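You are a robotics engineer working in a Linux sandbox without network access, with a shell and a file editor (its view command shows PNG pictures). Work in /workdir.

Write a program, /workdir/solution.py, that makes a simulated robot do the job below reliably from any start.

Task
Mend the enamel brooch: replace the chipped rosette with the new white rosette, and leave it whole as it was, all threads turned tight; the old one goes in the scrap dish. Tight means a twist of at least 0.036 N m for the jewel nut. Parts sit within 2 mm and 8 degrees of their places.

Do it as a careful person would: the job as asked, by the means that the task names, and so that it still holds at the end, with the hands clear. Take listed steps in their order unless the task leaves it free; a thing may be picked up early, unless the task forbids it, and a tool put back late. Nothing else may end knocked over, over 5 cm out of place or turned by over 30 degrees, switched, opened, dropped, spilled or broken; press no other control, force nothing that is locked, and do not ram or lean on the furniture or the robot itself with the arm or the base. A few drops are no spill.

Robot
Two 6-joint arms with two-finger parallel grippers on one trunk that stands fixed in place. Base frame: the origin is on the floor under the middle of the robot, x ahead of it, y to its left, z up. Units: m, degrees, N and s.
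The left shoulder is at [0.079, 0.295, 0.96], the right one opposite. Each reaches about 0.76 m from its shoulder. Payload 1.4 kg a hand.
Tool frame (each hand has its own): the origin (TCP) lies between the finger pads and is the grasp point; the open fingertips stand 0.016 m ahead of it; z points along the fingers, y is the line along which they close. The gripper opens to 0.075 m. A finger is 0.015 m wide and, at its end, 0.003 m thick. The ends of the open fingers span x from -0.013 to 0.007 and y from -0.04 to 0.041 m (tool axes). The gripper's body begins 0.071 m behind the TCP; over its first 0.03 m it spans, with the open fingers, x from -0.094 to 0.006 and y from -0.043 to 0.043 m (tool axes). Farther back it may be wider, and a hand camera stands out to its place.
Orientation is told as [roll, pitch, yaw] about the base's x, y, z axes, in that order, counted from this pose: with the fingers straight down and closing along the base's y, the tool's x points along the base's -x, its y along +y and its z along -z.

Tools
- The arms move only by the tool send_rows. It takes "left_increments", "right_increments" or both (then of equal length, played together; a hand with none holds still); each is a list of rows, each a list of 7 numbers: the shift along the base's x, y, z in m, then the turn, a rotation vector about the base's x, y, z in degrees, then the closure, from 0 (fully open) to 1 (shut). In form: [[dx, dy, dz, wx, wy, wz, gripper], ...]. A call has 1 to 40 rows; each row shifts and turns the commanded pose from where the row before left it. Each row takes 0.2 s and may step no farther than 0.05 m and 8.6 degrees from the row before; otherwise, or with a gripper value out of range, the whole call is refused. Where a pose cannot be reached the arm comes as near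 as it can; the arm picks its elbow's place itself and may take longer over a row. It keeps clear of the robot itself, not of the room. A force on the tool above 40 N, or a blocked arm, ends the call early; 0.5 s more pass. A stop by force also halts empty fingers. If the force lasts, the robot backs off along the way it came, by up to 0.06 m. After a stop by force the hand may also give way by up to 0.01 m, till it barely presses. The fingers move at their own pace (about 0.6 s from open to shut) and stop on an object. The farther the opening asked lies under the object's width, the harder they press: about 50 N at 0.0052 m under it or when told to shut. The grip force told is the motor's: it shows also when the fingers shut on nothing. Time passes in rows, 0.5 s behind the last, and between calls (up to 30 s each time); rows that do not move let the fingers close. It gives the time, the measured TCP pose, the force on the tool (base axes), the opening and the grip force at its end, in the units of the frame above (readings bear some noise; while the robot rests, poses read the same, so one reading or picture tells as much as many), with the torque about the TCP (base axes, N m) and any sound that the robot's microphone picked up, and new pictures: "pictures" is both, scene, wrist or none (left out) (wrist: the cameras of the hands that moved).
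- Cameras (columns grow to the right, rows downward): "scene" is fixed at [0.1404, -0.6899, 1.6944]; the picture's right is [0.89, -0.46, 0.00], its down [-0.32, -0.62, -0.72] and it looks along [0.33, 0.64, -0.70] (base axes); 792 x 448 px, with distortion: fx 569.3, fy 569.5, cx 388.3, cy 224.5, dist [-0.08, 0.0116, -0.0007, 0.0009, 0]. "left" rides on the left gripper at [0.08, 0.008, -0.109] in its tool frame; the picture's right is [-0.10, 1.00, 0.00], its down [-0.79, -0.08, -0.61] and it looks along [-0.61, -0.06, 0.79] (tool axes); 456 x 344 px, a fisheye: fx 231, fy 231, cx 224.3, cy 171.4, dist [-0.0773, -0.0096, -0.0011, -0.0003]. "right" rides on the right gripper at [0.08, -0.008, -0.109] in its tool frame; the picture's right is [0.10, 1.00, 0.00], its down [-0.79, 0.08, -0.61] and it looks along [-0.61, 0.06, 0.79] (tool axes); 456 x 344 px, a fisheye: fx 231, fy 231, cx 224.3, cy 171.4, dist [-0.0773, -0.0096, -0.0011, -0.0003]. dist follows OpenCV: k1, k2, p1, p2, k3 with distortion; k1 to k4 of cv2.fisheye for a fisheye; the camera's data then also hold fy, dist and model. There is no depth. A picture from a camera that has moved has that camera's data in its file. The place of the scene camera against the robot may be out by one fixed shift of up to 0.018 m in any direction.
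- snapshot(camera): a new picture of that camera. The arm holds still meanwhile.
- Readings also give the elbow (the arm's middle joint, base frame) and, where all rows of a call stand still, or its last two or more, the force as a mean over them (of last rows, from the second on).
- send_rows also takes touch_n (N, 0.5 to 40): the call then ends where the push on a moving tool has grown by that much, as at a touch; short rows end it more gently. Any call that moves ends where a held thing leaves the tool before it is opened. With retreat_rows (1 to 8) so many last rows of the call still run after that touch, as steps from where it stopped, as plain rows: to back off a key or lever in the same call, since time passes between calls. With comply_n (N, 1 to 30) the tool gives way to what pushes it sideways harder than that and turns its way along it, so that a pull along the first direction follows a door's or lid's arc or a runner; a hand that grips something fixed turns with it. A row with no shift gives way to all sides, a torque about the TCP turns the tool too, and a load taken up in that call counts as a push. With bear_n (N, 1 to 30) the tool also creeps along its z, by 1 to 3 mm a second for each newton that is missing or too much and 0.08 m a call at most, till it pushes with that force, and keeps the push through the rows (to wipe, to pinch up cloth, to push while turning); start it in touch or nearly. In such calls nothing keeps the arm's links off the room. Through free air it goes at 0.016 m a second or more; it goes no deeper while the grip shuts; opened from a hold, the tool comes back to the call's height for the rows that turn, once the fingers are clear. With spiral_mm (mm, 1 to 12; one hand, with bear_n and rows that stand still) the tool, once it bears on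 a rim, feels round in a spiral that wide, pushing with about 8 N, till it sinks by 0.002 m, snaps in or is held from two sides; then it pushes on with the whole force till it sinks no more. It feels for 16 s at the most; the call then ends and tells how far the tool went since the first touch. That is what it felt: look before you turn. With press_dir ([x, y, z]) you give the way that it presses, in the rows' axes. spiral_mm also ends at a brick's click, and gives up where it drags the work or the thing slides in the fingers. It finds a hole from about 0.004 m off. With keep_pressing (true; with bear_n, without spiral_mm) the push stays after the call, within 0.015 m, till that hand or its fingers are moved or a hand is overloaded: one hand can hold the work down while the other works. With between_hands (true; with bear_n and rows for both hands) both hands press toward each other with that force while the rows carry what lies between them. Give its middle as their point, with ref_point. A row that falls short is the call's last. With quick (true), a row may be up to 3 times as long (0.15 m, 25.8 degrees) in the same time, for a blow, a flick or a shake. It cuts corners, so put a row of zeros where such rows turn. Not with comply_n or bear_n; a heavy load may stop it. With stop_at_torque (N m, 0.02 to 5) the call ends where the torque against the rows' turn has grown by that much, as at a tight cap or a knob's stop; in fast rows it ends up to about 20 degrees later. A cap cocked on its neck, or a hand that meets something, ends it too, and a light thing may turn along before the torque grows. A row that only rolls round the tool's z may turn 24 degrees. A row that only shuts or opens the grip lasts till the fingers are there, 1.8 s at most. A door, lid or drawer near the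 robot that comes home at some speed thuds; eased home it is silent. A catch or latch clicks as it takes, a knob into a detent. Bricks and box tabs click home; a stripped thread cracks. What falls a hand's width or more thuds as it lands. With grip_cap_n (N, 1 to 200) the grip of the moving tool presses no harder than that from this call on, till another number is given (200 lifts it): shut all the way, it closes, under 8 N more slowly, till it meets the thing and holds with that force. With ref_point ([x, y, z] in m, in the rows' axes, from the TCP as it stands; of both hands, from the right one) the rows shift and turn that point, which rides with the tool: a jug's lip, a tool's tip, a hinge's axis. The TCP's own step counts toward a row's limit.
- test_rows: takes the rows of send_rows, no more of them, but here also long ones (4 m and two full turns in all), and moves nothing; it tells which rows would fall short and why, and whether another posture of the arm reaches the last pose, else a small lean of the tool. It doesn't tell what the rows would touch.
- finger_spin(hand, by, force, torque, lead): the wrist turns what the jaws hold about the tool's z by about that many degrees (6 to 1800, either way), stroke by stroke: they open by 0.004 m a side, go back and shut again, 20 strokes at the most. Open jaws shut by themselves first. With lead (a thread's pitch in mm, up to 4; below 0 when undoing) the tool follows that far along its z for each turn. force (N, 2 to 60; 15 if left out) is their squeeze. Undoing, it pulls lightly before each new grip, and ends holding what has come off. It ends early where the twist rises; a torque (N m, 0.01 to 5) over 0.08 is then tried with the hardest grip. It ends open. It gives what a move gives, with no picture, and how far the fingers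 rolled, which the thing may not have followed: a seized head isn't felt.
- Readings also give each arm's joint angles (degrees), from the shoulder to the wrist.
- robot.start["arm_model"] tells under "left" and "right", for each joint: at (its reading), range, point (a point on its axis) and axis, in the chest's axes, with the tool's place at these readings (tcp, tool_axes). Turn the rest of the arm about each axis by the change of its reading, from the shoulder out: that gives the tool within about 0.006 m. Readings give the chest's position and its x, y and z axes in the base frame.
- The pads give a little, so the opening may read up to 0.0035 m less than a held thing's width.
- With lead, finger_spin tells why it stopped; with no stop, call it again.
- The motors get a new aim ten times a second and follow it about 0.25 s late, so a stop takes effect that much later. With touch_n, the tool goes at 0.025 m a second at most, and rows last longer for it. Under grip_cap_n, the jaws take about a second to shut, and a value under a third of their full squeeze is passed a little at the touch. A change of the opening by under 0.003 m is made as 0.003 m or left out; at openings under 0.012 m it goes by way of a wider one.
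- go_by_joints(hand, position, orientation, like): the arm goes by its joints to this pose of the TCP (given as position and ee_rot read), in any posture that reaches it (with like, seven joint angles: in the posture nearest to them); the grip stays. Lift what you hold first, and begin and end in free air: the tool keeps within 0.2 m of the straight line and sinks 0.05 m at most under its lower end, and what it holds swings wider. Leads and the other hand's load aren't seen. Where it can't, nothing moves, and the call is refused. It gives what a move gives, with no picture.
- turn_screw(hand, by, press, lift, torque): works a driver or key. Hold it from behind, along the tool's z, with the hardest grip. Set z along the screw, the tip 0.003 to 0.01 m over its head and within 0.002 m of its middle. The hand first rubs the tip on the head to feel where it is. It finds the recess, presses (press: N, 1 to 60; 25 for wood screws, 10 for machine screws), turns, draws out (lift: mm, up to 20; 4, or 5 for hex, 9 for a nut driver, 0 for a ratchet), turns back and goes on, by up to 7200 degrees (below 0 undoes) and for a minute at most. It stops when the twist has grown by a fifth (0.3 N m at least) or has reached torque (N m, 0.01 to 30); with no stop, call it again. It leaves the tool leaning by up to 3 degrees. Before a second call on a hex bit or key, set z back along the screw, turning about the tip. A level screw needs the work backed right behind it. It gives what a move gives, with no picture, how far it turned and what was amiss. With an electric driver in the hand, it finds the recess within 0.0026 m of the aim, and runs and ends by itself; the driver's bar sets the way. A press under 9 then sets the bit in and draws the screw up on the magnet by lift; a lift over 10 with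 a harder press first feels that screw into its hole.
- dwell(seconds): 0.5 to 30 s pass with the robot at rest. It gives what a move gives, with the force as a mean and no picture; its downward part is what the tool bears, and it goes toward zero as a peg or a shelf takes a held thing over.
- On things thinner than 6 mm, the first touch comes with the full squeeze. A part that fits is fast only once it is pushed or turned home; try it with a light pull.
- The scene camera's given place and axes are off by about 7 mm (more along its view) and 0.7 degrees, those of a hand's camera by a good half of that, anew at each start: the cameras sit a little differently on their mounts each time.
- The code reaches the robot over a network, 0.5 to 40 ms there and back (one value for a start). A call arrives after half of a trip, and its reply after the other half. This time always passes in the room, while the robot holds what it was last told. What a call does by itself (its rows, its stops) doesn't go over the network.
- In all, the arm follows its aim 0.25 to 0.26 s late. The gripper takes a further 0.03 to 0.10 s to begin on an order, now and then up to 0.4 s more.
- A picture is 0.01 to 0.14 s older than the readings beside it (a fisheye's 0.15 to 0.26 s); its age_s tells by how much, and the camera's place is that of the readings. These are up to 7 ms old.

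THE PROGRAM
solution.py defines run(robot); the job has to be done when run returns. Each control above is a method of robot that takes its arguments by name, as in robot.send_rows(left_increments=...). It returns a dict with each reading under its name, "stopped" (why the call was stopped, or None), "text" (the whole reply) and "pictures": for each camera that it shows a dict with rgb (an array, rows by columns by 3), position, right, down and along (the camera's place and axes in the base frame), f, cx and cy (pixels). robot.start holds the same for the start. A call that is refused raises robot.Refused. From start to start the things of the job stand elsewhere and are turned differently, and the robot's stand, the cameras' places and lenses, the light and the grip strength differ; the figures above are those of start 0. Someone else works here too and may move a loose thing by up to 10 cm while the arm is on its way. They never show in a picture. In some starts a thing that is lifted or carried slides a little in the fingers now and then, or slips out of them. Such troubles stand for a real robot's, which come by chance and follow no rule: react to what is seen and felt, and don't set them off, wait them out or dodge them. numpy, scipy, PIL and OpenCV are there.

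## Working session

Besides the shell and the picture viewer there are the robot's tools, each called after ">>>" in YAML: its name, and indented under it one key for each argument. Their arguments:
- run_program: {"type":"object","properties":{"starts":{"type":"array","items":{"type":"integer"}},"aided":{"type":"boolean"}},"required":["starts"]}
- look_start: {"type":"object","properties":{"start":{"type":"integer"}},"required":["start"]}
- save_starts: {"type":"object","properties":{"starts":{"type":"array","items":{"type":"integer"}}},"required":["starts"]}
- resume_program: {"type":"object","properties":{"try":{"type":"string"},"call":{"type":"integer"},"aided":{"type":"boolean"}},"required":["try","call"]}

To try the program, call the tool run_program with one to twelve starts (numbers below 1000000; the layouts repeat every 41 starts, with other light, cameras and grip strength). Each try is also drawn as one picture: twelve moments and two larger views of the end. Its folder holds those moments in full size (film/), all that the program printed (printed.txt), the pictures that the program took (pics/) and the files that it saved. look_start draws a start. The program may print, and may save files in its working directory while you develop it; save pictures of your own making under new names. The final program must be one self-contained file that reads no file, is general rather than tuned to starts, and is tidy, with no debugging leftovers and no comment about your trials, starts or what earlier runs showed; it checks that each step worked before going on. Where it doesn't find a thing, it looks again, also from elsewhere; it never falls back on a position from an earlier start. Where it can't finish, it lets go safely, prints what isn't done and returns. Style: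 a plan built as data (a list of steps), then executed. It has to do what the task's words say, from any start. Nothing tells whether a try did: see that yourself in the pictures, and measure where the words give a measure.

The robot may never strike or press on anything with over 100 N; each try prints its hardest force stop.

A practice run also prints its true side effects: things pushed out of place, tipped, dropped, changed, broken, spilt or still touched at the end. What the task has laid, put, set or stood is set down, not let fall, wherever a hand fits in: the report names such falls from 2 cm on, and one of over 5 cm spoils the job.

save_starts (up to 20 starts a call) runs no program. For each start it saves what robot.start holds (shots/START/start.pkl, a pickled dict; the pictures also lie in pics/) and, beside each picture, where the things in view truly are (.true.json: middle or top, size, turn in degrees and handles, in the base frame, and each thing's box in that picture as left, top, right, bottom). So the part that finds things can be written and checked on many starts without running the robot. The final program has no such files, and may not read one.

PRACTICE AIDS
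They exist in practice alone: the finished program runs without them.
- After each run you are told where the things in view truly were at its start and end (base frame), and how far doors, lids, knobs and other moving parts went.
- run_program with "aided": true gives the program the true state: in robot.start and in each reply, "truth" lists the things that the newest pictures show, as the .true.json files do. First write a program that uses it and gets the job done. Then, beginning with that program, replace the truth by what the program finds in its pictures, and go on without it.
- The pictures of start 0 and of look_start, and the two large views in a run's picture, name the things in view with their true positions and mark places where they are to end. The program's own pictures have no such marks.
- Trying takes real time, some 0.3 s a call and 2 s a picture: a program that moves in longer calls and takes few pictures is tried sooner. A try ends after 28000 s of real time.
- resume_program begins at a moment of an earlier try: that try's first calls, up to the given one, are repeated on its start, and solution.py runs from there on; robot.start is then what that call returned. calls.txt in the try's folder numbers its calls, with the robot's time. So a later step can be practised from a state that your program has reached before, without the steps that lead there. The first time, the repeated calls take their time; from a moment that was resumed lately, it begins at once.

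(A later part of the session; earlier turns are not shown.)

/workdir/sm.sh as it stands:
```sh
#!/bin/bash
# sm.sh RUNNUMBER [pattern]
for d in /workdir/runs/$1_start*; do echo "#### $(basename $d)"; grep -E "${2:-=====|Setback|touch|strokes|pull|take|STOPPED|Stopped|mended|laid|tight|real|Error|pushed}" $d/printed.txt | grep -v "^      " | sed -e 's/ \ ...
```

>>> run_program:
  starts: [2,7,24,16,10,15]
  aided: true

```text
start 2: the program ran to its end; ended at 1483 s after 1450 calls; force stops 0; side effects: fl back tipped; fl back was pushed out of place; picture: runs/026_start2/film.png
truly, at the start (base frame, m): new white rosette middle [0.368, 0.125, 0.77], turned -80.0 degrees; pink rosette middle [0.408, 0.03, 0.794], turned -90.0 degrees; yellow rosette middle [0.408, 0.03, 0.8], turned -90.0 degrees; jewel nut middle [0.408, 0.03, 0.809], turned -90.0 degrees; chipped rosette middle [0.408, 0.03, 0.789], turned -90.0 degrees; scrap dish top [0.428, -0.13, 0.763], turned 180.0 degrees; brooch back middle [0.397, 0.03, 0.791], turned -90.0 degrees; scrap dish middle [0.428, -0.13, 0.768], turned -90.0 degrees; brooch board middle [0.408, 0.03, 0.766], turned -90.0 degrees; orange earring card middle [0.58, 0.25, 0.753], turned -85.0 degrees; brooch leaflet middle [0.652, -0.02, 0.883], turned -90.0 degrees; padded mailer middle [0.63, -0.32, 0.757], turned -88.0 degrees; purple earring card middle [0.665, 0.245, 0.753], turned -94.0 degrees
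truly, at the end (base frame, m): new white rosette middle [0.405, 0.107, 0.779], turned -152.0 degrees; pink rosette middle [0.41, 0.107, 0.775], turned -147.0 degrees; chipped rosette middle [0.431, -0.125, 0.766], turned -18.0 degrees; scrap dish top [0.429, -0.131, 0.763], turned 180.0 degrees; brooch back middle [0.402, 0.097, 0.778], turned 160.0 degrees; brooch board middle [0.409, 0.029, 0.766], turned -90.0 degrees; orange earring card middle [0.58, 0.25, 0.753], turned -85.0 degrees; scrap dish middle [0.429, -0.131, 0.768], turned -90.0 degrees; brooch leaflet middle [0.652, -0.02, 0.883], turned -90.0 degrees; purple earring card middle [0.665, 0.245, 0.753], turned -94.0 degrees; scarf middle [0.464, -0.544, 0.773], its own corners [[0.435, -0.571, 0.755], [0.385, -0.63, 0.797], [0.397, -0.458, 0.75], [0.499, -0.441, 0.75]], 23% lying open; thank you card middle [0.65, 0.375, 0.75], turned -94.0 degrees; green earring card middle [0.75, 0.25, 0.753], turned -88.0 degrees; padded mailer middle [0.63, -0.32, 0.757], turned -88.0 degrees
truly, parts that move: label printer power button slides from 0 (shut) to 2 (open) mm: -0 at the start, -0 to -0 on the way, -0 at the end; label printer print button slides from 0 (shut) to 2 (open) mm: -0 at the start, -0 to -0 on the way, -0 at the end
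0.59  0.22] 
1407 look True 0.96 tip [ 2.93 74.86 16.25] tilt 9.5 yaw -1.6 open 12.5 jump [-0.71  0.92 -0.29] 
1407      fit jewel nut [ 2.89 74.63 11.35] yaw -166.8 tilt 0.4 share 0.000 in hand [ 0.83 -0.25  4.83] 
1407      fit back [ 5.8  -0.24 27.  ] yaw 0.5 tilt 0.0 share 0.000 
1407      miss [-3.86  0.82 -5.37 -0.22  0.24  0.38] 
1414 look True 0.95 tip [ 2.71 74.21 16.32] tilt 9.2 yaw -1.3 open 12.5 jump [-0.74 -0.15 -0.28] 
1414      fit jewel nut [ 2.66 73.96 11.42] yaw -166.5 tilt 0.0 share 0.000 in hand [ 0.83 -0.25  4.83] 
1414      fit back [ 5.8  -0.24 27.  ] yaw 0.5 tilt 0.0 share 0.000 
1414      miss [-3.63  1.49 -5.44 -0.02 -0.01  0.11] 
1421 look True 0.96 tip [ 1.98 74.23 16.45] tilt 9.1 yaw -1.1 open 12.5 jump [0.18 0.03 0.05] 
1421      fit jewel nut [ 1.91 73.98 11.55] yaw -166.3 tilt 0.1 share 0.000 in hand [ 0.83 -0.25  4.83] 
1421      fit back [ 5.8  -0.24 27.  ] yaw 0.5 tilt 0.0 share 0.000 
1421      miss [-2.89  1.46 -5.57  0.   -0.18 -0.15] 
1428 look True 0.95 tip [ 2.62 74.3  16.36] tilt 9.3 yaw -1.3 open 12.5 jump [-0.21  0.62  0.11] 
1428      fit jewel nut [ 2.57 74.07 11.46] yaw -166.5 tilt 0.2 share 0.000 in hand [ 0.83 -0.25  4.83] 
1428      fit back [ 5.8  -0.24 27.  ] yaw 0.5 tilt 0.0 share 0.000 
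1428      miss [-3.54  1.37 -5.48 -0.22  0.04  0.05] 
1435 look True 0.96 tip [ 1.3  75.77 16.47] tilt 9.0 yaw -1.2 open 12.5 jump [0.46 0.77 0.2 ] 
1435      fit jewel nut [ 1.23 75.57 11.56] yaw -166.4 tilt 0.5 share 0.000 in hand [ 0.83 -0.25  4.83] 
1435      fit back [ 5.8  -0.24 27.  ] yaw 0.5 tilt 0.0 share 0.000 
1435      miss [-2.2  -0.12 -5.58 -0.47 -0.28 -0.02] 
1442 look True 0.96 tip [ 2.74 75.84 16.11] tilt 9.6 yaw -1.0 open 12.5 jump [-0.96  0.61 -0.55] 
1442      fit jewel nut [ 2.72 75.63 11.2 ] yaw -166.2 tilt 0.6 share 0.000 in hand [ 0.83 -0.25  4.83] 
1442      fit back [ 5.8  -0.24 27.  ] yaw 0.5 tilt 0.0 share 0.000 
1442      miss [-3.69 -0.19 -5.23 -0.43  0.34 -0.23] 
1448 STOPPED stopped in row 5 (left hand): the force on the tool changed by as much as was asked; the commanded pose now lies on the row's line, as far along as the tool got
   TEXT 1448 stopped in row 5 (left hand): the force on the tool changed by as much as was asked; the commanded pose now lies on the row's line, as far along as the tool got
Stopped, as the hand does not get to its place. Not done: start the jewel nut on its thread; turn the jewel nut tight; check the brooch and take the hand clear.
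real 2245 cpu 25 calls 1451

start 7: the program ran to its end; ended at 1342 s after 1233 calls; force stops 0; side effects: fl back tipped; fl back was pushed out of place; fl back is still touched; picture: runs/026_start7/film.png
truly, at the start (base frame, m): new white rosette middle [0.368, 0.025, 0.77], turned -80.0 degrees; pink rosette middle [0.408, -0.07, 0.794], turned -90.0 degrees; yellow rosette middle [0.408, -0.07, 0.8], turned -90.0 degrees; jewel nut middle [0.408, -0.07, 0.809], turned -90.0 degrees; chipped rosette middle [0.408, -0.07, 0.789], turned -90.0 degrees; scrap dish top [0.428, -0.23, 0.763], turned 180.0 degrees; scrap dish middle [0.428, -0.23, 0.768], turned -90.0 degrees; brooch back middle [0.397, -0.07, 0.791], turned -90.0 degrees; brooch board middle [0.408, -0.07, 0.766], turned -90.0 degrees; brooch leaflet middle [0.652, -0.12, 0.883], turned -90.0 degrees; orange earring card middle [0.58, 0.15, 0.753], turned -85.0 degrees; padded mailer middle [0.63, -0.42, 0.757], turned -88.0 degrees
truly, at the end (base frame, m): new white rosette middle [0.441, -0.037, 0.785], turned -30.0 degrees; pink rosette middle [0.444, -0.032, 0.783], turned -25.0 degrees; chipped rosette middle [0.427, -0.23, 0.766], turned -110.0 degrees; scrap dish top [0.427, -0.231, 0.763], turned 180.0 degrees; brooch back middle [0.446, -0.036, 0.795], turned -41.0 degrees; brooch board middle [0.407, -0.071, 0.766], turned -90.0 degrees; brooch leaflet middle [0.652, -0.12, 0.883], turned -90.0 degrees; scrap dish middle [0.427, -0.231, 0.768], turned -90.0 degrees; orange earring card middle [0.58, 0.15, 0.753], turned -85.0 degrees; purple earring card middle [0.665, 0.145, 0.753], turned -94.0 degrees; green earring card middle [0.75, 0.15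, 0.753], turned -88.0 degrees; thank you card middle [0.65, 0.275, 0.75], turned -94.0 degrees; label printer power button middle [0.869, -0.02, 0.837], slid to -0.0 (shut 0.0, open 0.002); order slip middle [0.595, 0.42, 0.75], turned -90.0 degrees; label printer print button middle [0.869, -0.088, 0.837], slid to -0.0 (shut 0.0, open 0.002); padded mailer middle [0.63, -0.42, 0.757], turned -88.0 degrees
truly, parts that move: label printer print button slides from 0 (shut) to 2 (open) mm: -0 at the start, -0 to -0 on the way, -0 at the end; label printer power button slides from 0 (shut) to 2 (open) mm: -0 at the start, -0 to -0 on the way, -0 at the end
91 tip [49.28 44.4  27.29] tilt 9.9 yaw 52.1 open 12.5 jump [ 0.14 -2.81 -0.4 ] 
1177      fit jewel nut [52.83 41.61 21.79] yaw -143.5 tilt 0.9 share 0.536 in hand [ 0.97 -4.49  5.44] 
1177      fit back [ 0.71  3.95 27.  ] yaw 1.0 tilt 0.0 share 0.000 
1177      miss [ -4.94   0.28 -15.81  -0.59   0.65   0.36] 
1187 look True 0.90 tip [49.73 45.27 27.01] tilt 10.1 yaw 52.3 open 12.5 jump [ 0.92 -2.32 -0.06] 
1187      fit jewel nut [49.52 45.   21.49] yaw -143.3 tilt 1.2 share 0.154 in hand [1.3  0.04 5.38] 
1187      fit back [ 0.71  3.95 27.  ] yaw 1.0 tilt 0.0 share 0.000 
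1187      miss [ -5.41  -0.6  -15.53  -0.78   0.8    0.2 ] 
1197 look True 0.90 tip [47.54 47.43 22.97] tilt 10.2 yaw 52.6 open 12.5 jump [-0.19  0.1  -0.07] 
1197      fit jewel nut [47.32 47.27 17.46] yaw -143.0 tilt 1.3 share 0.167 in hand [1.23 0.1  5.39] 
1197      fit back [ 0.71  3.95 27.  ] yaw 1.0 tilt 0.0 share 0.000 
1197      miss [ -3.22  -2.78 -11.5   -0.88   0.83  -0.13] 
1206 look True 0.89 tip [46.78 48.08 22.34] tilt 10.1 yaw 52.6 open 12.5 jump [-0.17  1.24  0.09] 
1206      fit jewel nut [46.72 48.03 16.83] yaw -143.0 tilt 1.2 share 0.154 in hand [1.04 0.05 5.41] 
1206      fit back [ 0.71  3.95 27.  ] yaw 1.0 tilt 0.0 share 0.000 
1206      miss [ -2.46  -3.42 -10.87  -0.81   0.78  -0.12] 
1215 look True 0.90 tip [47.39 47.55 21.56] tilt 10.0 yaw 52.6 open 12.5 jump [-0.44  0.11 -0.12] 
1215      fit jewel nut [48.05 45.93 16.02] yaw -143.0 tilt 1.1 share 0.179 in hand [ 1.84 -1.46  5.31] 
1215      fit back [ 0.71  3.95 27.  ] yaw 1.0 tilt 0.0 share 0.000 
1215      miss [ -3.08  -2.88 -10.08  -0.65   0.84  -0.12] 
1223 look True 0.90 tip [47.48 47.44 21.34] tilt 9.9 yaw 52.6 open 12.5 jump [0.05 0.13 0.13] 
1223      fit jewel nut [46.88 46.36 15.8 ] yaw -143.1 tilt 1.2 share 0.077 in hand [ 2.15 -0.09  5.26] 
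1223      fit back [ 0.71  3.95 27.  ] yaw 1.0 tilt 0.0 share 0.000 
1223      miss [-3.2  -2.72 -9.87 -0.21  1.14 -0.01] 
1231 STOPPED stopped in row 1 (right hand): the force on the tool changed by as much as was asked; the commanded pose now lies on the row's line, as far along as the tool got
   TEXT 1231 stopped in row 1 (right hand): the force on the tool changed by as much as was asked; the commanded pose now lies on the row's line, as far along as the tool got
Stopped, as the hand does not get to its place. Not done: start the jewel nut on its thread; turn the jewel nut tight; check the brooch and take the hand clear.
real 2064 cpu 23 calls 1234

start 24: the program ran to its end; ended at 1643 s after 1554 calls; force stops 0; side effects: fl back was pushed out of place; picture: runs/026_start24/film.png
truly, at the start (base frame, m): new white rosette middle [0.518, 0.225, 0.77], turned -80.0 degrees; pink rosette middle [0.558, 0.13, 0.794], turned -90.0 degrees; yellow rosette middle [0.558, 0.13, 0.8], turned -90.0 degrees; jewel nut middle [0.558, 0.13, 0.809], turned -90.0 degrees; chipped rosette middle [0.558, 0.13, 0.789], turned -90.0 degrees; scrap dish top [0.578, -0.03, 0.763], turned 180.0 degrees; brooch back middle [0.547, 0.13, 0.791], turned -90.0 degrees; brooch board middle [0.558, 0.13, 0.766], turned -90.0 degrees; scrap dish middle [0.578, -0.03, 0.768], turned -90.0 degrees
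truly, at the end (base frame, m): new white rosette middle [0.468, 0.164, 0.773], turned -41.0 degrees; pink rosette middle [0.467, 0.164, 0.778], turned -75.0 degrees; yellow rosette middle [0.465, 0.163, 0.784], turned -49.0 degrees; jewel nut middle [0.463, 0.162, 0.797], turned -41.0 degrees; chipped rosette middle [0.583, -0.026, 0.766], turned -121.0 degrees; scrap dish top [0.579, -0.032, 0.763], turned -179.0 degrees; brooch back middle [0.458, 0.159, 0.773], turned -64.0 degrees; brooch board middle [0.559, 0.13, 0.766], turned -90.0 degrees; scrap dish middle [0.579, -0.032, 0.768], turned -89.0 degrees; orange earring card middle [0.73, 0.35, 0.753], turned -85.0 degrees; brooch leaflet middle [0.8, 0.082, 0.883], turned -91.0 degrees; scarf middle [0.614, -0.444, 0.773], its own corners [[0.585, -0.471, 0.755], [0.535, -0.53, 0.797], [0.547, -0.358, 0.75], [0.649, -0.341, 0.75]], 23% lying open
truly, parts that move: postal scale tare button slides from 0 (shut) to 2 (open) mm: -0 at the start, -0 to -0 on the way, -0 at the end
 open 12.5 jump [ 0.86 -0.95  0.  ] 
1486      fit jewel nut [-70.91  42.4   23.61] yaw 162.0 tilt 0.6 share 0.000 in hand [ 1.9  -0.5   5.17] 
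1486      fit back [ 8.25  6.6  27.  ] yaw 3.8 tilt 0.0 share 0.000 
1486      miss [ -4.41   1.93 -17.61   0.15   0.54   0.22] 
1497 look True 0.98 tip [-72.21  45.75  28.83] tilt 18.8 yaw 27.4 open 12.5 jump [-0.35 -0.11 -0.16] 
1497      fit jewel nut [-72.12  45.3   23.32] yaw 162.4 tilt 0.9 share 0.000 in hand [ 1.9  -0.5   5.17] 
1497      fit back [ 8.25  6.6  27.  ] yaw 3.8 tilt 0.0 share 0.000 
1497      miss [ -3.19  -0.97 -17.33  -0.69   0.34  -0.17] 
1508 look True 0.99 tip [-72.32  45.22  28.85] tilt 18.7 yaw 27.3 open 12.5 jump [ 0.12 -0.17 -0.09] 
1508      fit jewel nut [-72.24  44.75  23.34] yaw 162.3 tilt 0.8 share 0.000 in hand [ 1.9  -0.5   5.17] 
1508      fit back [ 8.25  6.6  27.  ] yaw 3.8 tilt 0.0 share 0.000 
1508      miss [ -3.07  -0.42 -17.35  -0.58   0.25  -0.12] 
1519 look True 0.99 tip [-72.22  44.86  28.78] tilt 18.6 yaw 27.3 open 12.5 jump [ 0.45 -0.19  0.03] 
1519      fit jewel nut [-72.14  44.38  23.27] yaw 162.3 tilt 0.7 share 0.000 in hand [ 1.9  -0.5   5.17] 
1519      fit back [ 8.25  6.6  27.  ] yaw 3.8 tilt 0.0 share 0.000 
1519      miss [ -3.17  -0.05 -17.28  -0.47   0.24  -0.1 ] 
1530 look True 0.98 tip [-72.25  44.69  28.77] tilt 18.6 yaw 27.3 open 12.5 jump [-0.2   0.08 -0.03] 
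1530      fit jewel nut [-72.17  44.21  23.26] yaw 162.3 tilt 0.6 share 0.000 in hand [ 1.9  -0.5   5.17] 
1530      fit back [ 8.25  6.6  27.  ] yaw 3.8 tilt 0.0 share 0.000 
1530      miss [ -3.15   0.12 -17.27  -0.43   0.22  -0.06] 
1541 look True 0.98 tip [-72.19  44.6   28.79] tilt 18.6 yaw 27.3 open 12.5 jump [ 0.17 -0.33 -0.18] 
1541      fit jewel nut [-72.11  44.12  23.28] yaw 162.3 tilt 0.6 share 0.000 in hand [ 1.9  -0.5   5.17] 
1541      fit back [ 8.25  6.6  27.  ] yaw 3.8 tilt 0.0 share 0.000 
1541      miss [ -3.2    0.21 -17.28  -0.44   0.22  -0.04] 
1552 STOPPED stopped in row 3 (left hand): the force on the tool changed by as much as was asked; the commanded pose now lies on the row's line, as far along as the tool got
   TEXT 1552 stopped in row 3 (left hand): the force on the tool changed by as much as was asked; the commanded pose now lies on the row's line, as far along as the tool got
Stopped, as the hand does not get to its place. Not done: start the jewel nut on its thread; turn the jewel nut tight; check the brooch and take the hand clear.
real 2476 cpu 26 calls 1555

start 16: the program ran to its end; ended at 1248 s after 1111 calls; force stops 0; side effects: fl back tipped; fl back was pushed out of place; picture: runs/026_start16/film.png
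truly, at the start (base frame, m): new white rosette middle [0.318, 0.025, 0.77], turned -80.0 degrees; pink rosette middle [0.358, -0.07, 0.794], turned -90.0 degrees; yellow rosette middle [0.358, -0.07, 0.8], turned -90.0 degrees; jewel nut middle [0.358, -0.07, 0.809], turned -90.0 degrees; chipped rosette middle [0.358, -0.07, 0.789], turned -90.0 degrees; scrap dish top [0.378, -0.23, 0.763], turned 180.0 degrees; scrap dish middle [0.378, -0.23, 0.768], turned -90.0 degrees; brooch back middle [0.347, -0.07, 0.791], turned -90.0 degrees; brooch board middle [0.358, -0.07, 0.766], turned -90.0 degrees; brooch leaflet middle [0.602, -0.12, 0.883], turned -90.0 degrees; orange earring card middle [0.53, 0.15, 0.753], turned -85.0 degrees; padded mailer middle [0.58, -0.42, 0.757], turned -88.0 degrees; purple earring card middle [0.615, 0.145, 0.753], turned -94.0 degrees
truly, at the end (base frame, m): new white rosette middle [0.398, -0.019, 0.779], turned -13.0 degrees; pink rosette middle [0.402, -0.016, 0.775], turned -13.0 degrees; yellow rosette middle [0.405, -0.013, 0.771], turned -48.0 degrees; jewel nut middle [0.41, -0.008, 0.766], turned 31.0 degrees; chipped rosette middle [0.376, -0.228, 0.766], turned -108.0 degrees; scrap dish top [0.377, -0.23, 0.763], turned 180.0 degrees; brooch back middle [0.401, -0.013, 0.788], turned -36.0 degrees; brooch board middle [0.357, -0.07, 0.766], turned -90.0 degrees; scrap dish middle [0.377, -0.23, 0.768], turned -90.0 degrees; brooch leaflet middle [0.602, -0.12, 0.883], turned -90.0 degrees; orange earring card middle [0.53, 0.15, 0.753], turned -85.0 degrees; purple earring card middle [0.615, 0.145, 0.753], turned -94.0 degrees; order slip middle [0.545, 0.42, 0.75], turned -90.0 degrees; thank you card middle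 [0.6, 0.275, 0.75], turned -94.0 degrees; flower brooch middle [0.54, 0.53, 0.754], turned 180.0 degrees; padded mailer middle [0.58, -0.42, 0.757], turned -88.0 degrees
truly, parts that move: label printer power button slides from 0 (shut) to 2 (open) mm: -0 at the start, -0 to -0 on the way, -0 at the end; postal scale tare button slides from 0 (shut) to 2 (open) mm: -0 at the start, -0 to -0 on the way, -0 at the end; label printer print button slides from 0 (shut) to 2 (open) mm: -0 at the start, -0 to -0 on the way, -0 at the end
85  95.08 121.59] tilt 2.1 yaw 26.4 open 24.4 jump [ 1.93  1.54 -1.88] 
1088      fit back [ 0.5   1.37 27.  ] yaw 0.5 tilt 0.0 share 0.000 
1088      fit jewel nut [45.51 52.27 -0.01] yaw 103.7 tilt 0.0 share 0.250 
1090 look True 0.97 tip [ 31.93  52.53 108.66] tilt 1.9 yaw 20.7 open 24.4 jump [ 0.48 -3.56  0.16] 
1090      fit back [ 0.5   1.37 27.  ] yaw 0.5 tilt 0.0 share 0.000 
1090      fit jewel nut [46.77 49.4   0.  ] yaw 103.7 tilt 0.0 share 0.214 
1090      fit jewel nut [  76.64 -244.08   -0.  ] yaw 0.0 tilt 0.0 share 0.786 
1090 take jewel nut 0.0 10 
1093 look False 0.35 tip [  66.93 -244.52   64.87] tilt 8.0 yaw 0.1 open 30.4 jump  
Setback: the board is not where it was
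1093 RECOVER 
      jewel [52 62  7] y31 t129 | yellow [47 57 12] y-48 t132 | pink [44 54 16] y-13 t136 | chipped [  18 -158    7] y-108 t0 | new [40 51 20] y-13 t141 | back [43 57 29] y-36 t129 | board [-1  0  7] y-90 t0 | dish [  19 -160    9] y-90 t0
1097      fit jewel nut [  74.23 -246.45    0.  ] yaw 0.0 tilt 0.0 share 0.429 
1097      fit jewel nut [ -57.39 -246.56    0.  ] yaw 0.0 tilt 0.0 share 0.750 
1097 take jewel nut 0.0 10 
1099 look True 0.56 tip [ -58.08 -243.37   68.35] tilt 9.6 yaw 0.4 open 30.4 jump [-7.22  3.26  4.95] 
1099      fit back [ 0.76  0.84 27.  ] yaw 3.5 tilt 0.0 share 0.034 
1101 look True 0.61 tip [ -67.13 -245.9    22.54] tilt 8.2 yaw 0.5 open 30.4 jump [-0.43  0.4   1.05] 
1101      fit back [ 0.53  1.3  27.  ] yaw 0.9 tilt 0.0 share 0.000 
1101      fit jewel nut [ -58.07 -250.82   -0.01] yaw 0.0 tilt 0.0 share 0.143 
Setback: the jewel nut is not where it was
1101 RECOVER 
      jewel [52 62  7] y31 t129 | yellow [47 57 12] y-48 t132 | pink [44 54 16] y-13 t136 | chipped [  18 -158    7] y-108 t0 | new [40 51 20] y-13 t141 | back [43 57 29] y-36 t129 | board [-1  0  7] y-90 t0 | dish [  19 -160    9] y-90 t0
1105      fit jewel nut [ -57.7  -246.73    0.  ] yaw 0.0 tilt 0.0 share 0.571 
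1107 look False 0.50 tip [ -86.44 -172.43  110.71] tilt 0.9 yaw 8.6 open 30.4 jump  
Setback: the board is not where it was
1107 RECOVER 
      jewel [52 62  7] y31 t129 | yellow [47 57 12] y-48 t132 | pink [44 54 16] y-13 t136 | chipped [  18 -158    7] y-108 t0 | new [40 51 20] y-13 t141 | back [43 57 29] y-36 t129 | board [-1  0  7] y-90 t0 | dish [  19 -160    9] y-90 t0
Stopped, as the board is not where it was. Not done: start the jewel nut on its thread; turn the jewel nut tight; check the brooch and take the hand clear.
real 1737 cpu 25 calls 1112

start 10: the program ran to its end; ended at 0 s after 0 calls; force stops 0; side effects: none; picture: runs/026_start10/film.png
truly, at the start (base frame, m): new white rosette middle [0.468, 0.125, 0.77], turned -80.0 degrees; pink rosette middle [0.508, 0.03, 0.794], turned -90.0 degrees; yellow rosette middle [0.508, 0.03, 0.8], turned -90.0 degrees; jewel nut middle [0.508, 0.03, 0.809], turned -90.0 degrees; chipped rosette middle [0.508, 0.03, 0.789], turned -90.0 degrees; scrap dish top [0.528, -0.13, 0.763], turned 180.0 degrees; brooch back middle [0.497, 0.03, 0.791], turned -90.0 degrees; brooch board middle [0.508, 0.03, 0.766], turned -90.0 degrees; scrap dish middle [0.528, -0.13, 0.768], turned -90.0 degrees
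truly, at the end (base frame, m): new white rosette middle [0.468, 0.125, 0.77], turned -80.0 degrees; pink rosette middle [0.508, 0.03, 0.794], turned -90.0 degrees; yellow rosette middle [0.508, 0.03, 0.8], turned -90.0 degrees; jewel nut middle [0.508, 0.03, 0.809], turned -90.0 degrees; chipped rosette middle [0.508, 0.03, 0.789], turned -90.0 degrees; scrap dish top [0.528, -0.13, 0.763], turned 180.0 degrees; brooch back middle [0.497, 0.03, 0.791], turned -90.0 degrees; brooch board middle [0.508, 0.03, 0.766], turned -90.0 degrees; scrap dish middle [0.528, -0.13, 0.768], turned -90.0 degrees
0 ===== choose_arm 
      jewel [ 0  0 50] y-90 t0 | yellow [ 0  0 41] y-90 t0 | pink [ 0  0 35] y-90 t0 | chipped [ 0  0 30] y-90 t0 | new [-40  95  11] y-80 t0 | back [-11   0  32] y-90 t0 | board [0 0 7] y-90 t0 | dish [  20 -160    9] y-90 t0
Setback: the place is out of the arm's reach
Setback: the place is out of the arm's reach
Setback: the place is out of the arm's reach
Setback: the place is out of the arm's reach
Setback: the place is out of the arm's reach
Setback: the place is out of the arm's reach
Stopped, as the place is out of the arm's reach. Not done: find the board; measure the brooch and find the new rosette and the dish; feel the mat; unscrew the jewel nut and lay it aside; lay the yellow rosette aside; lay the pink rosette aside; put the chipped rosette in the scrap dish; put the new rosette on the post; put the pink rosette on the post; put the yellow rosette on the post; start the jewel nut on its thread; turn the jewel nut tight; check the brooch and take the hand clear.
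real 4 cpu 4 calls 1

start 15: the program ran to its end; ended at 1050 s after 712 calls; force stops 0; side effects: none; picture: runs/026_start15/film.png
truly, at the start (base frame, m): new white rosette middle [0.368, 0.225, 0.77], turned -80.0 degrees; pink rosette middle [0.408, 0.13, 0.794], turned -90.0 degrees; yellow rosette middle [0.408, 0.13, 0.8], turned -90.0 degrees; jewel nut middle [0.408, 0.13, 0.809], turned -90.0 degrees; chipped rosette middle [0.408, 0.13, 0.789], turned -90.0 degrees; scrap dish top [0.426, 0.033, 0.763], turned 178.0 degrees; scrap dish middle [0.426, 0.033, 0.768], turned -92.0 degrees; brooch back middle [0.397, 0.13, 0.791], turned -90.0 degrees; brooch board middle [0.408, 0.13, 0.766], turned -90.0 degrees; orange earring card middle [0.58, 0.35, 0.753], turned -85.0 degrees; brooch leaflet middle [0.634, 0.088, 0.883], turned -89.0 degrees; purple earring card middle [0.665, 0.345, 0.753], turned -94.0 degrees; thank you card middle [0.65, 0.475, 0.75], turned -94.0 degrees
truly, at the end (base frame, m): new white rosette middle [0.408, 0.13, 0.789], turned -97.0 degrees; pink rosette middle [0.408, 0.13, 0.794], turned -100.0 degrees; yellow rosette middle [0.408, 0.13, 0.8], turned -100.0 degrees; jewel nut middle [0.408, 0.129, 0.809], turned 12.0 degrees; chipped rosette middle [0.431, 0.035, 0.766], turned -97.0 degrees; scrap dish top [0.426, 0.033, 0.763], turned 178.0 degrees; brooch back middle [0.397, 0.13, 0.791], turned -90.0 degrees; brooch board middle [0.408, 0.13, 0.766], turned -90.0 degrees; scrap dish middle [0.426, 0.033, 0.768], turned -92.0 degrees; brooch leaflet middle [0.634, 0.088, 0.883], turned -89.0 degrees; scarf middle [0.464, -0.444, 0.773], its own corners [[0.435, -0.471, 0.755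], [0.385, -0.53, 0.797], [0.397, -0.358, 0.75], [0.499, -0.341, 0.75]], 23% lying open; orange earring card middle [0.58, 0.35, 0.753], turned -85.0 degrees; purple earring card middle [0.665, 0.345, 0.753], turned -94.0 degrees; bracelet sleeve middle [0.646, -0.365, 0.756], turned -90.0 degrees; padded mailer middle [0.63, -0.22, 0.757], turned -88.0 degrees; green earring card middle [0.75, 0.35, 0.753], turned -88.0 degrees
truly, parts that move: label printer power button slides from 0 (shut) to 2 (open) mm: -0 at the start, -0 to -0 on the way, -0 at the end; label printer print button slides from 0 (shut) to 2 (open) mm: -0 at the start, -0 to -0 on the way, -0 at the end
03 -0.02] 
696      fit back [ 0.79  0.76 26.99] yaw -0.2 tilt 0.1 share 0.933 
696      miss [-0.36  1.34 -1.93  0.01  0.16  0.45] 
698 look True 1.00 tip [ 0.82  0.73 46.99] tilt 10.4 yaw 62.0 open 35.7 jump [0.15 0.3  0.39] 
698      fit back [ 0.78  0.47 26.98] yaw -0.8 tilt 0.1 share 0.935 
698      miss [-0.03 -0.25  0.31 -0.4  -0.    0.42] 
700 TURN -180.0 gone -179.6 screwed 2093 tip [ 1.19 -0.43 47.6 ] F [ 0.8 -0.5  0.1] T [-0.03  0.    0.05] open 12.5 grip 14.5 cmd-q [ 0.23 -0.06  0.52 -0.55  0.93  0.09] None 
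703 look True 1.00 tip [-0.62 -1.02 49.38] tilt 10.1 yaw 61.8 open 36.5 jump [ 0.06 -0.13 -0.79] 
703      fit back [ 0.7   0.26 26.99] yaw -0.6 tilt 0.1 share 0.935 
703      miss [ 1.32  1.29 -2.39 -0.12 -0.12  0.66] 
706 look True 0.99 tip [ 1.25 -0.33 46.74] tilt 10.5 yaw 61.7 open 36.5 jump [ 0.05 -0.31  0.36] 
706      fit back [ 0.79  0.3  26.99] yaw -0.5 tilt 0.1 share 0.968 
706      miss [-0.46  0.64  0.25 -0.49  0.16  0.78] 
708 STOPPED stopped in row 17 (left hand): the torque grew by the amount asked; the commanded pose is now the measured one
   TEXT 708 stopped in row 17 (left hand): the torque grew by the amount asked; the commanded pose is now the measured one
708 TURN -180.0 gone -72.7 screwed 2160 tip [ 2.51 -0.99 46.33] F [0.3 0.7 0.5] T [ 0.02 -0.05 -0.05] open 12.5 grip 16.6 cmd-q [-0.07 -0.08  0.75 -0.19  0.12 -0.2 ] stopped in row 17 (left hand): the torque grew by the amount asked; the commanded pose is now the measured one 
708 tight? 2160.0 
      jewel [ 0  0 50] y11 t0 | yellow [ 0  0 41] y-101 t0 | pink [ 0  0 35] y-100 t0 | chipped [ 23 -95   7] y-97 t0 | new [ 0  0 30] y-98 t0 | back [-11   0  32] y-91 t0 | board [0 0 7] y-90 t0 | dish [ 18 -97   9] y-92 t0
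709 ===== inspect 
      jewel [ 0 -1 50] y12 t0 | yellow [ 0  0 41] y-100 t0 | pink [ 0  0 35] y-100 t0 | chipped [ 23 -95   7] y-97 t0 | new [ 0  0 30] y-97 t0 | back [-11   0  32] y-90 t0 | board [0 0 7] y-90 t0 | dish [ 18 -97   9] y-92 t0
711 look True 1.00 tip [ 3.12 -2.94 73.69] tilt 10.5 yaw -8.8 open 36.5 jump [ 1.69  0.79 -0.22] 
711      fit back [ 0.65 -0.59 26.98] yaw -0.4 tilt 0.1 share 1.000 
711      fit new rosette [ 0.19 -0.32 26.99] yaw -7.5 tilt 0.1 share 1.000 
711      fit pink rosette [ 0.29 -0.13 32.56] yaw 20.3 tilt 0.1 share 1.000 
711      fit yellow rosette [-0.76 -0.07 38.19] yaw 21.3 tilt 0.0 share 0.925 
711      fit jewel nut [-0.18 -0.48 43.8 ] yaw 76.8 tilt 0.0 share 0.786 
The brooch is mended.
real 1258 cpu 17 calls 713
```

```bash
cd /workdir; ./sm.sh 026 "Setback|touch|pull|STOPPED|laid|screw_on|pushed" 70 | cut -c1-1500
```

```text
#### 026_start10
Setback: the place is out of the arm's reach;Setback: the place is out of the arm's reach;Setback: the place is out of the arm's reach;Setback: the place is out of the arm's reach;Setback: the place is out of the arm's reach;Setback: the place is out of the arm's reach;
#### 026_start15
28 touch 1.36 0.04 [ 3.5 -1.6 2.9] ;170 pull 3.95 [0.21 2.61] ;394 pushed [ 1.08 -1.02 45.15] ;413 laid True [-0.15 -0.03 0. ] -0.76 ;Setback: the pink rosette is not where it was;465 pushed [ 1.33 -0.79 46.28] ;480 laid True [-0.1 0.25 5.6 ] -1.09 ;535 pushed [ 0.55 -0.56 44.92] ;545 laid True [-0.22 0.38 11.2 ] -0.43 ;545 =screw_on jewel nut ;590 pushed [ 2.7 -0.58 47.01] ;596 pull 4.19 [2.96 0.12] ;708 STOPPED stopped in row 17 (left hand): the torque grew by the amou;
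#### 026_start16
27 touch 1.82 0.28 [-2.9 -1.4 1.7] ;206 pull 1.26 [2.19 0.83] ;238 pull 4.37 [0.1 1.47] ;265 pull 3.88 [0.41 1.32] ;497 pushed [ 1.1 0.15 44.66] ;520 laid True [-0.46 0.22 0. ] -0.65 ;560 pushed [-0.45 0.23 44.38] ;575 laid True [-0.25 0.27 5.6 ] -0.58 ;623 pushed [ 0.72 0.16 46.13] ;632 laid True [-0.23 -0.09 11.2 ] 1.11 ;632 =screw_on jewel nut ;672 pushed [ 0.78 0.13 47.95] ;694 pushed [ 1.67 2.48 48.82] ;716 pushed [ 2.19 3.09 48.88] ;759 pushed [ 0.75 2.91 48.72] ;805 pushed [ 1.23 3.77 48.92] ;850 pushed [ 0.69 1.71 48.29] ;Setback: the jewel nut does not go on the post;Setback: the hand does not get to its place;Setback: the hand does not get to its place;Setback: the board is not where it was;Setback: the jewel nut is not where it was;Setback: the board is not where it was;
#### 026_start2
32 touch 2.2 0.42 [1. 0.2 0.4] ;217 pull 5.61 [0.27 3.53] ;491 pushed [ 0.03 0.66 43.69] ;507 laid True [-0.62 0.01 0. ] -0.51 ;Setback: the pink rosette is not where it was;566 pushed [ 0.94 0.84 44.98] ;579 laid True [ 0.49 -0.56 5.6 ] 2.35 ;650 pushed [ 1.88 -2. 48.53] ;668 pushed [ 1.35 -1.12 48.48] ;701 pushed [ 1.93 -0.53 48.42] ;731 pushed [-0.6 0.19 44.98] ;740 laid True [-0.74 -0.16 11.2 ] 0.17 ;740 =screw_on jewel nut ;816 pushed [ 5.31 0.13 49.69] ;832 pushed [ 7.09 -0.23 50.15] ;847 pushed [ 9.94 -0. 50.76] ;886 pushed [ 6.32 -0.28 49.94] ;926 pushed [ 6.12 0.85 50. ] ;967 pushed [ 6.01 -0.45 49.92] ;Setback: the jewel nut does not go on the post;Setback: the hand does not get to its place;Setback: the hand does not get to its place;Setback: the hand does not get to its place;Setback: the board is not where it was;Setback: the hand does not get to its place;1448 STOPPED stopped in row 5 (left hand): the force on the tool chang;
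#### 026_start24
32 touch 1.84 0.19 [-0.6 0.1 2.3] ;412 pull 4.51 [0.06 4.21] ;684 STOPPED stopped in row 4 (left hand): the held thing left the tool;Setback: stopped in row 4 (left hand): the held thing left the tool; t;727 pushed [-0.76 -0.42 44.76] ;752 laid True [0.05 0.18 0. ] -0.56 ;832 pushed [ 0.77 -1. 45.19] ;857 laid True [ 0.07 -0.06 5.6 ] 0.23 ;928 pushed [-1.97 0.9 41.21] ;942 pushed [ 0.01 -1.23 45.33] ;952 laid True [-0.29 0.48 11.2 ] 0.05 ;952 =screw_on jewel nut ;1022 pushed [ 5.89 3.72 49.51] ;Setback: the jewel nut has slid in the fingers;Setback: the hand does not get to its place;Setback: a move fell short;Setback: the hand does not get to its place;Setback: the hand does not get to its place;Setback: the hand does not get to its place;1552 STOPPED stopped in row 3 (left hand): the force on the tool chang;
#### 026_start7
38 touch 2.79 0.75 [-1. 0.6 -0.2] ;187 pull 4.74 [0.13 2.06] ;452 pushed [ 0.83 1.28 45.21] ;475 laid True [-0.22 0.03 0. ] 0.52 ;523 pushed [ 0.91 1.55 45.52] ;538 laid True [ 0.33 -0.36 5.6 ] 0.33 ;571 pushed [ 0.22 0.68 44.69] ;581 laid True [-0.23 -0.35 11.2 ] -0.34 ;581 =screw_on jewel nut ;622 pushed [ 0.89 0.45 47.97] ;655 pushed [ 1.85 2.65 48.54] ;694 pushed [ 3.2 4.39 49.32] ;Setback: the hand does not get to its place;Setback: the hand does not get to its place;Setback: the hand does not get to its place;Setback: the hand does not get to its place;Setback: the hand does not get to its place;Setback: the hand does not get to its place;1231 STOPPED stopped in row 1 (right hand): the force on the tool chan;
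```

```bash
cd /workdir && cat > seg.sh <<'EOF'
#!/bin/bash
# seg.sh RUN from to [grep -v pattern]
awk -v a=$2 -v b=$3 '{ if ($1 ~ /^[0-9]+$/) n=$1; if (n>=a && n<=b) print }' /workdir/runs/$1/printed.txt | grep -vE "${4:-XXXX}" | sed -E -e 's/ +/ /g' -e 's/\[ /[/g' -e 's/ \| board.*//' | cut -c1-${5:-150}
EOF
chmod +x seg.sh; ./seg.sh 026_start7 612 632 "miss"; echo; ./seg.sh 026_start2 795 820 "miss"; echo; ./seg.sh 026_start24 1010 1024 "miss"
```

```text
616 look True 0.99 tip [1.11 2.21 55.88] tilt 8.0 yaw 52.8 open 13.2 jump [-0.25 0.67 0.08] 
616 fit jewel nut [0.61 1.54 50.38] yaw -142.7 tilt 1.1 share 1.000 in hand [1.6 -0.06 5.33] 
616 fit back [0.95 1.11 26.99] yaw 1.2 tilt 0.1 share 0.933 
618 look True 0.99 tip [1.54 1.7 55.9 ] tilt 7.9 yaw 52.9 open 13.2 jump [0.13 -0.3 -0.01] 
618 fit jewel nut [1.04 1.05 50.4 ] yaw -142.7 tilt 1.1 share 1.000 in hand [1.56 -0.02 5.34] 
618 fit back [0.85 1.04 26.99] yaw 1.1 tilt 0.1 share 0.968 
618 over post [0 0] 
 jewel [1 1 57] y45 t1 | yellow [1 0 41] y-87 t0 | pink [1 0 35] y-89 t0 | chipped [20 -160 7] y-110 t0 | new [1 0 30] y-90 t0 | back [-11 0 32] y-90 
622 look True 1.00 tip [1.41 1.17 53.46] tilt 7.7 yaw 52.9 open 13.2 jump [-0.19 -0.61 -0.2 ] 
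622 fit jewel nut [0.9 0.42 47.97] yaw -142.7 tilt 1.3 share 1.000 in hand [1.63 -0.07 5.32] 
622 fit back [1.14 1.54 26.99] yaw 1.1 tilt 0.1 share 0.968 
622 pushed [0.89 0.45 47.97] 
 jewel [1 1 54] y43 t1 | yellow [1 1 41] y-87 t1 | pink [1 1 36] y-89 t1 | chipped [20 -160 7] y-110 t0 | new [1 1 30] y-90 t1 | back [-11 0 33] y-90 
625 look True 0.99 tip [2.09 1.9 56.33] tilt 8.1 yaw 52.9 open 13.2 jump [-0.05 -0.54 -0.69] 
625 fit jewel nut [1.96 1.81 50.83] yaw -142.7 tilt 0.9 share 1.000 in hand [0.92 0.03 5.43] 
625 fit back [1.86 3.5 27.01] yaw 1.1 tilt 0.1 share 1.000 
630 look True 1.00 tip [2.42 2.51 56.41] tilt 8.2 yaw 53.2 open 13.2 jump [0.22 -0.65 -0.12] 
630 fit jewel nut [2.32 2.49 50.91] yaw -142.4 tilt 0.8 share 1.000 in hand [0.87 0.04 5.44] 
630 fit back [1.68 3.6 26.99] yaw 0.2 tilt 0.1 share 1.000 

795 look True 1.00 tip [2.27 0.31 55.49] tilt 9.5 yaw -0.3 open 12.5 jump [0.32 -0.5 -0.39] 
795 fit jewel nut [1.98 0.41 50.59] yaw -165.4 tilt 0.9 share 1.000 in hand [1.1 0.02 4.79] 
795 fit back [3.44 0.57 27.03] yaw 0.5 tilt 0.1 share 1.000 
800 look True 1.00 tip [2.98 0.12 55.48] tilt 9.7 yaw 0.6 open 12.5 jump [0.17 0.03 -0.1 ] 
800 fit jewel nut [2.43 0.08 50.55] yaw -164.5 tilt 1.0 share 1.000 in hand [1.37 -0.11 4.76] 
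800 fit back [3.92 0.39 27.03] yaw 0.3 tilt 0.1 share 1.000 
803 look True 1.00 tip [4.37 0.19 55.41] tilt 10.0 yaw -0.1 open 12.5 jump [0.04 -0.14 -0.17] 
803 fit jewel nut [4.32 0.06 50.49] yaw -165.3 tilt 1.0 share 1.000 in hand [0.9 -0.2 4.83] 
803 fit back [5.07 0.28 27.05] yaw 0.2 tilt 0.2 share 1.000 
808 look True 1.00 tip [4.86 0.3 55.45] tilt 10.0 yaw 0.5 open 12.5 jump [0.09 -0. -0.06] 
808 fit jewel nut [4.94 0.22 50.54] yaw -164.7 tilt 1.0 share 1.000 in hand [0.78 -0.16 4.85] 
808 fit back [5.39 0.73 27.04] yaw 0.4 tilt 0.1 share 0.969 
811 over post [0 0] 
 jewel [5 0 57] y25 t8 | yellow [3 0 44] y-130 t8 | pink [2 0 38] y-90 t8 | chipped [22 -154 7] y-18 t0 | new [1 0 33] y-97 t8 | back [-9 0 37] y-90 t
816 look True 1.00 tip [5.39 0.28 54.61] tilt 9.6 yaw 0.4 open 12.5 jump [0.38 -0.04 -0.06] 
816 fit jewel nut [5.38 0.12 49.69] yaw -164.9 tilt 0.3 share 1.000 in hand [0.83 -0.17 4.84] 
816 fit back [5.27 0.27 27.03] yaw 0.6 tilt 0.1 share 0.938 
816 pushed [5.31 0.13 49.69] 
 jewel [5 0 56] y24 t8 | yellow [4 0 43] y-129 t8 | pink [2 0 37] y-90 t8 | chipped [22 -154 7] y-18 t0 | new [2 0 32] y-97 t8 | back [-9 0 36] y-90 t
819 look True 1.00 tip [5.57 -0.09 56.36] tilt 9.7 yaw -0.1 open 12.5 jump [0.01 -0.24 -0.52] 
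819 fit jewel nut [5.57 -0.16 51.45] yaw -165.3 tilt 0.4 share 1.000 in hand [0.83 -0.07 4.84] 
819 fit back [6.46 -0.15 27.04] yaw 0.7 tilt 0.1 share 0.750 

1013 look True 1.00 tip [5.59 3.54 55.28] tilt 17.7 yaw 30.9 open 12.5 jump [0.31 -0.46 0.35] 
1013 fit jewel nut [5.65 3.63 49.76] yaw 166.0 tilt 0.9 share 1.000 in hand [1.58 -0.04 5.29] 
1013 fit back [5.52 4.24 27. ] yaw 2.4 tilt 0.1 share 0.794 
1017 over post [0 0] 
 jewel [5 3 58] y-36 t9 | yellow [4 2 45] y-74 t9 | pink [3 2 39] y-100 t9 | chipped [25 -154 7] y-122 t0 | new [2 1 34] y-62 t9 | back [-9 1 38] y-89
1022 look True 1.00 tip [5.7 3.65 55.02] tilt 18.1 yaw 31.4 open 12.5 jump [0.72 -0.36 -0.5 ] 
1022 fit jewel nut [5.91 3.69 49.51] yaw 166.5 tilt 1.0 share 1.000 in hand [1.52 -0.19 5.3 ] 
1022 fit back [5.38 4.62 27. ] yaw 2.5 tilt 0.1 share 0.750 
1022 pushed [5.89 3.72 49.51] 
 jewel [5 2 56] y-36 t9 | yellow [4 1 43] y-74 t9 | pink [3 2 38] y-100 t9 | chipped [25 -154 7] y-122 t0 | new [2 1 32] y-62 t9 | back [-9 1 37] y-89
```

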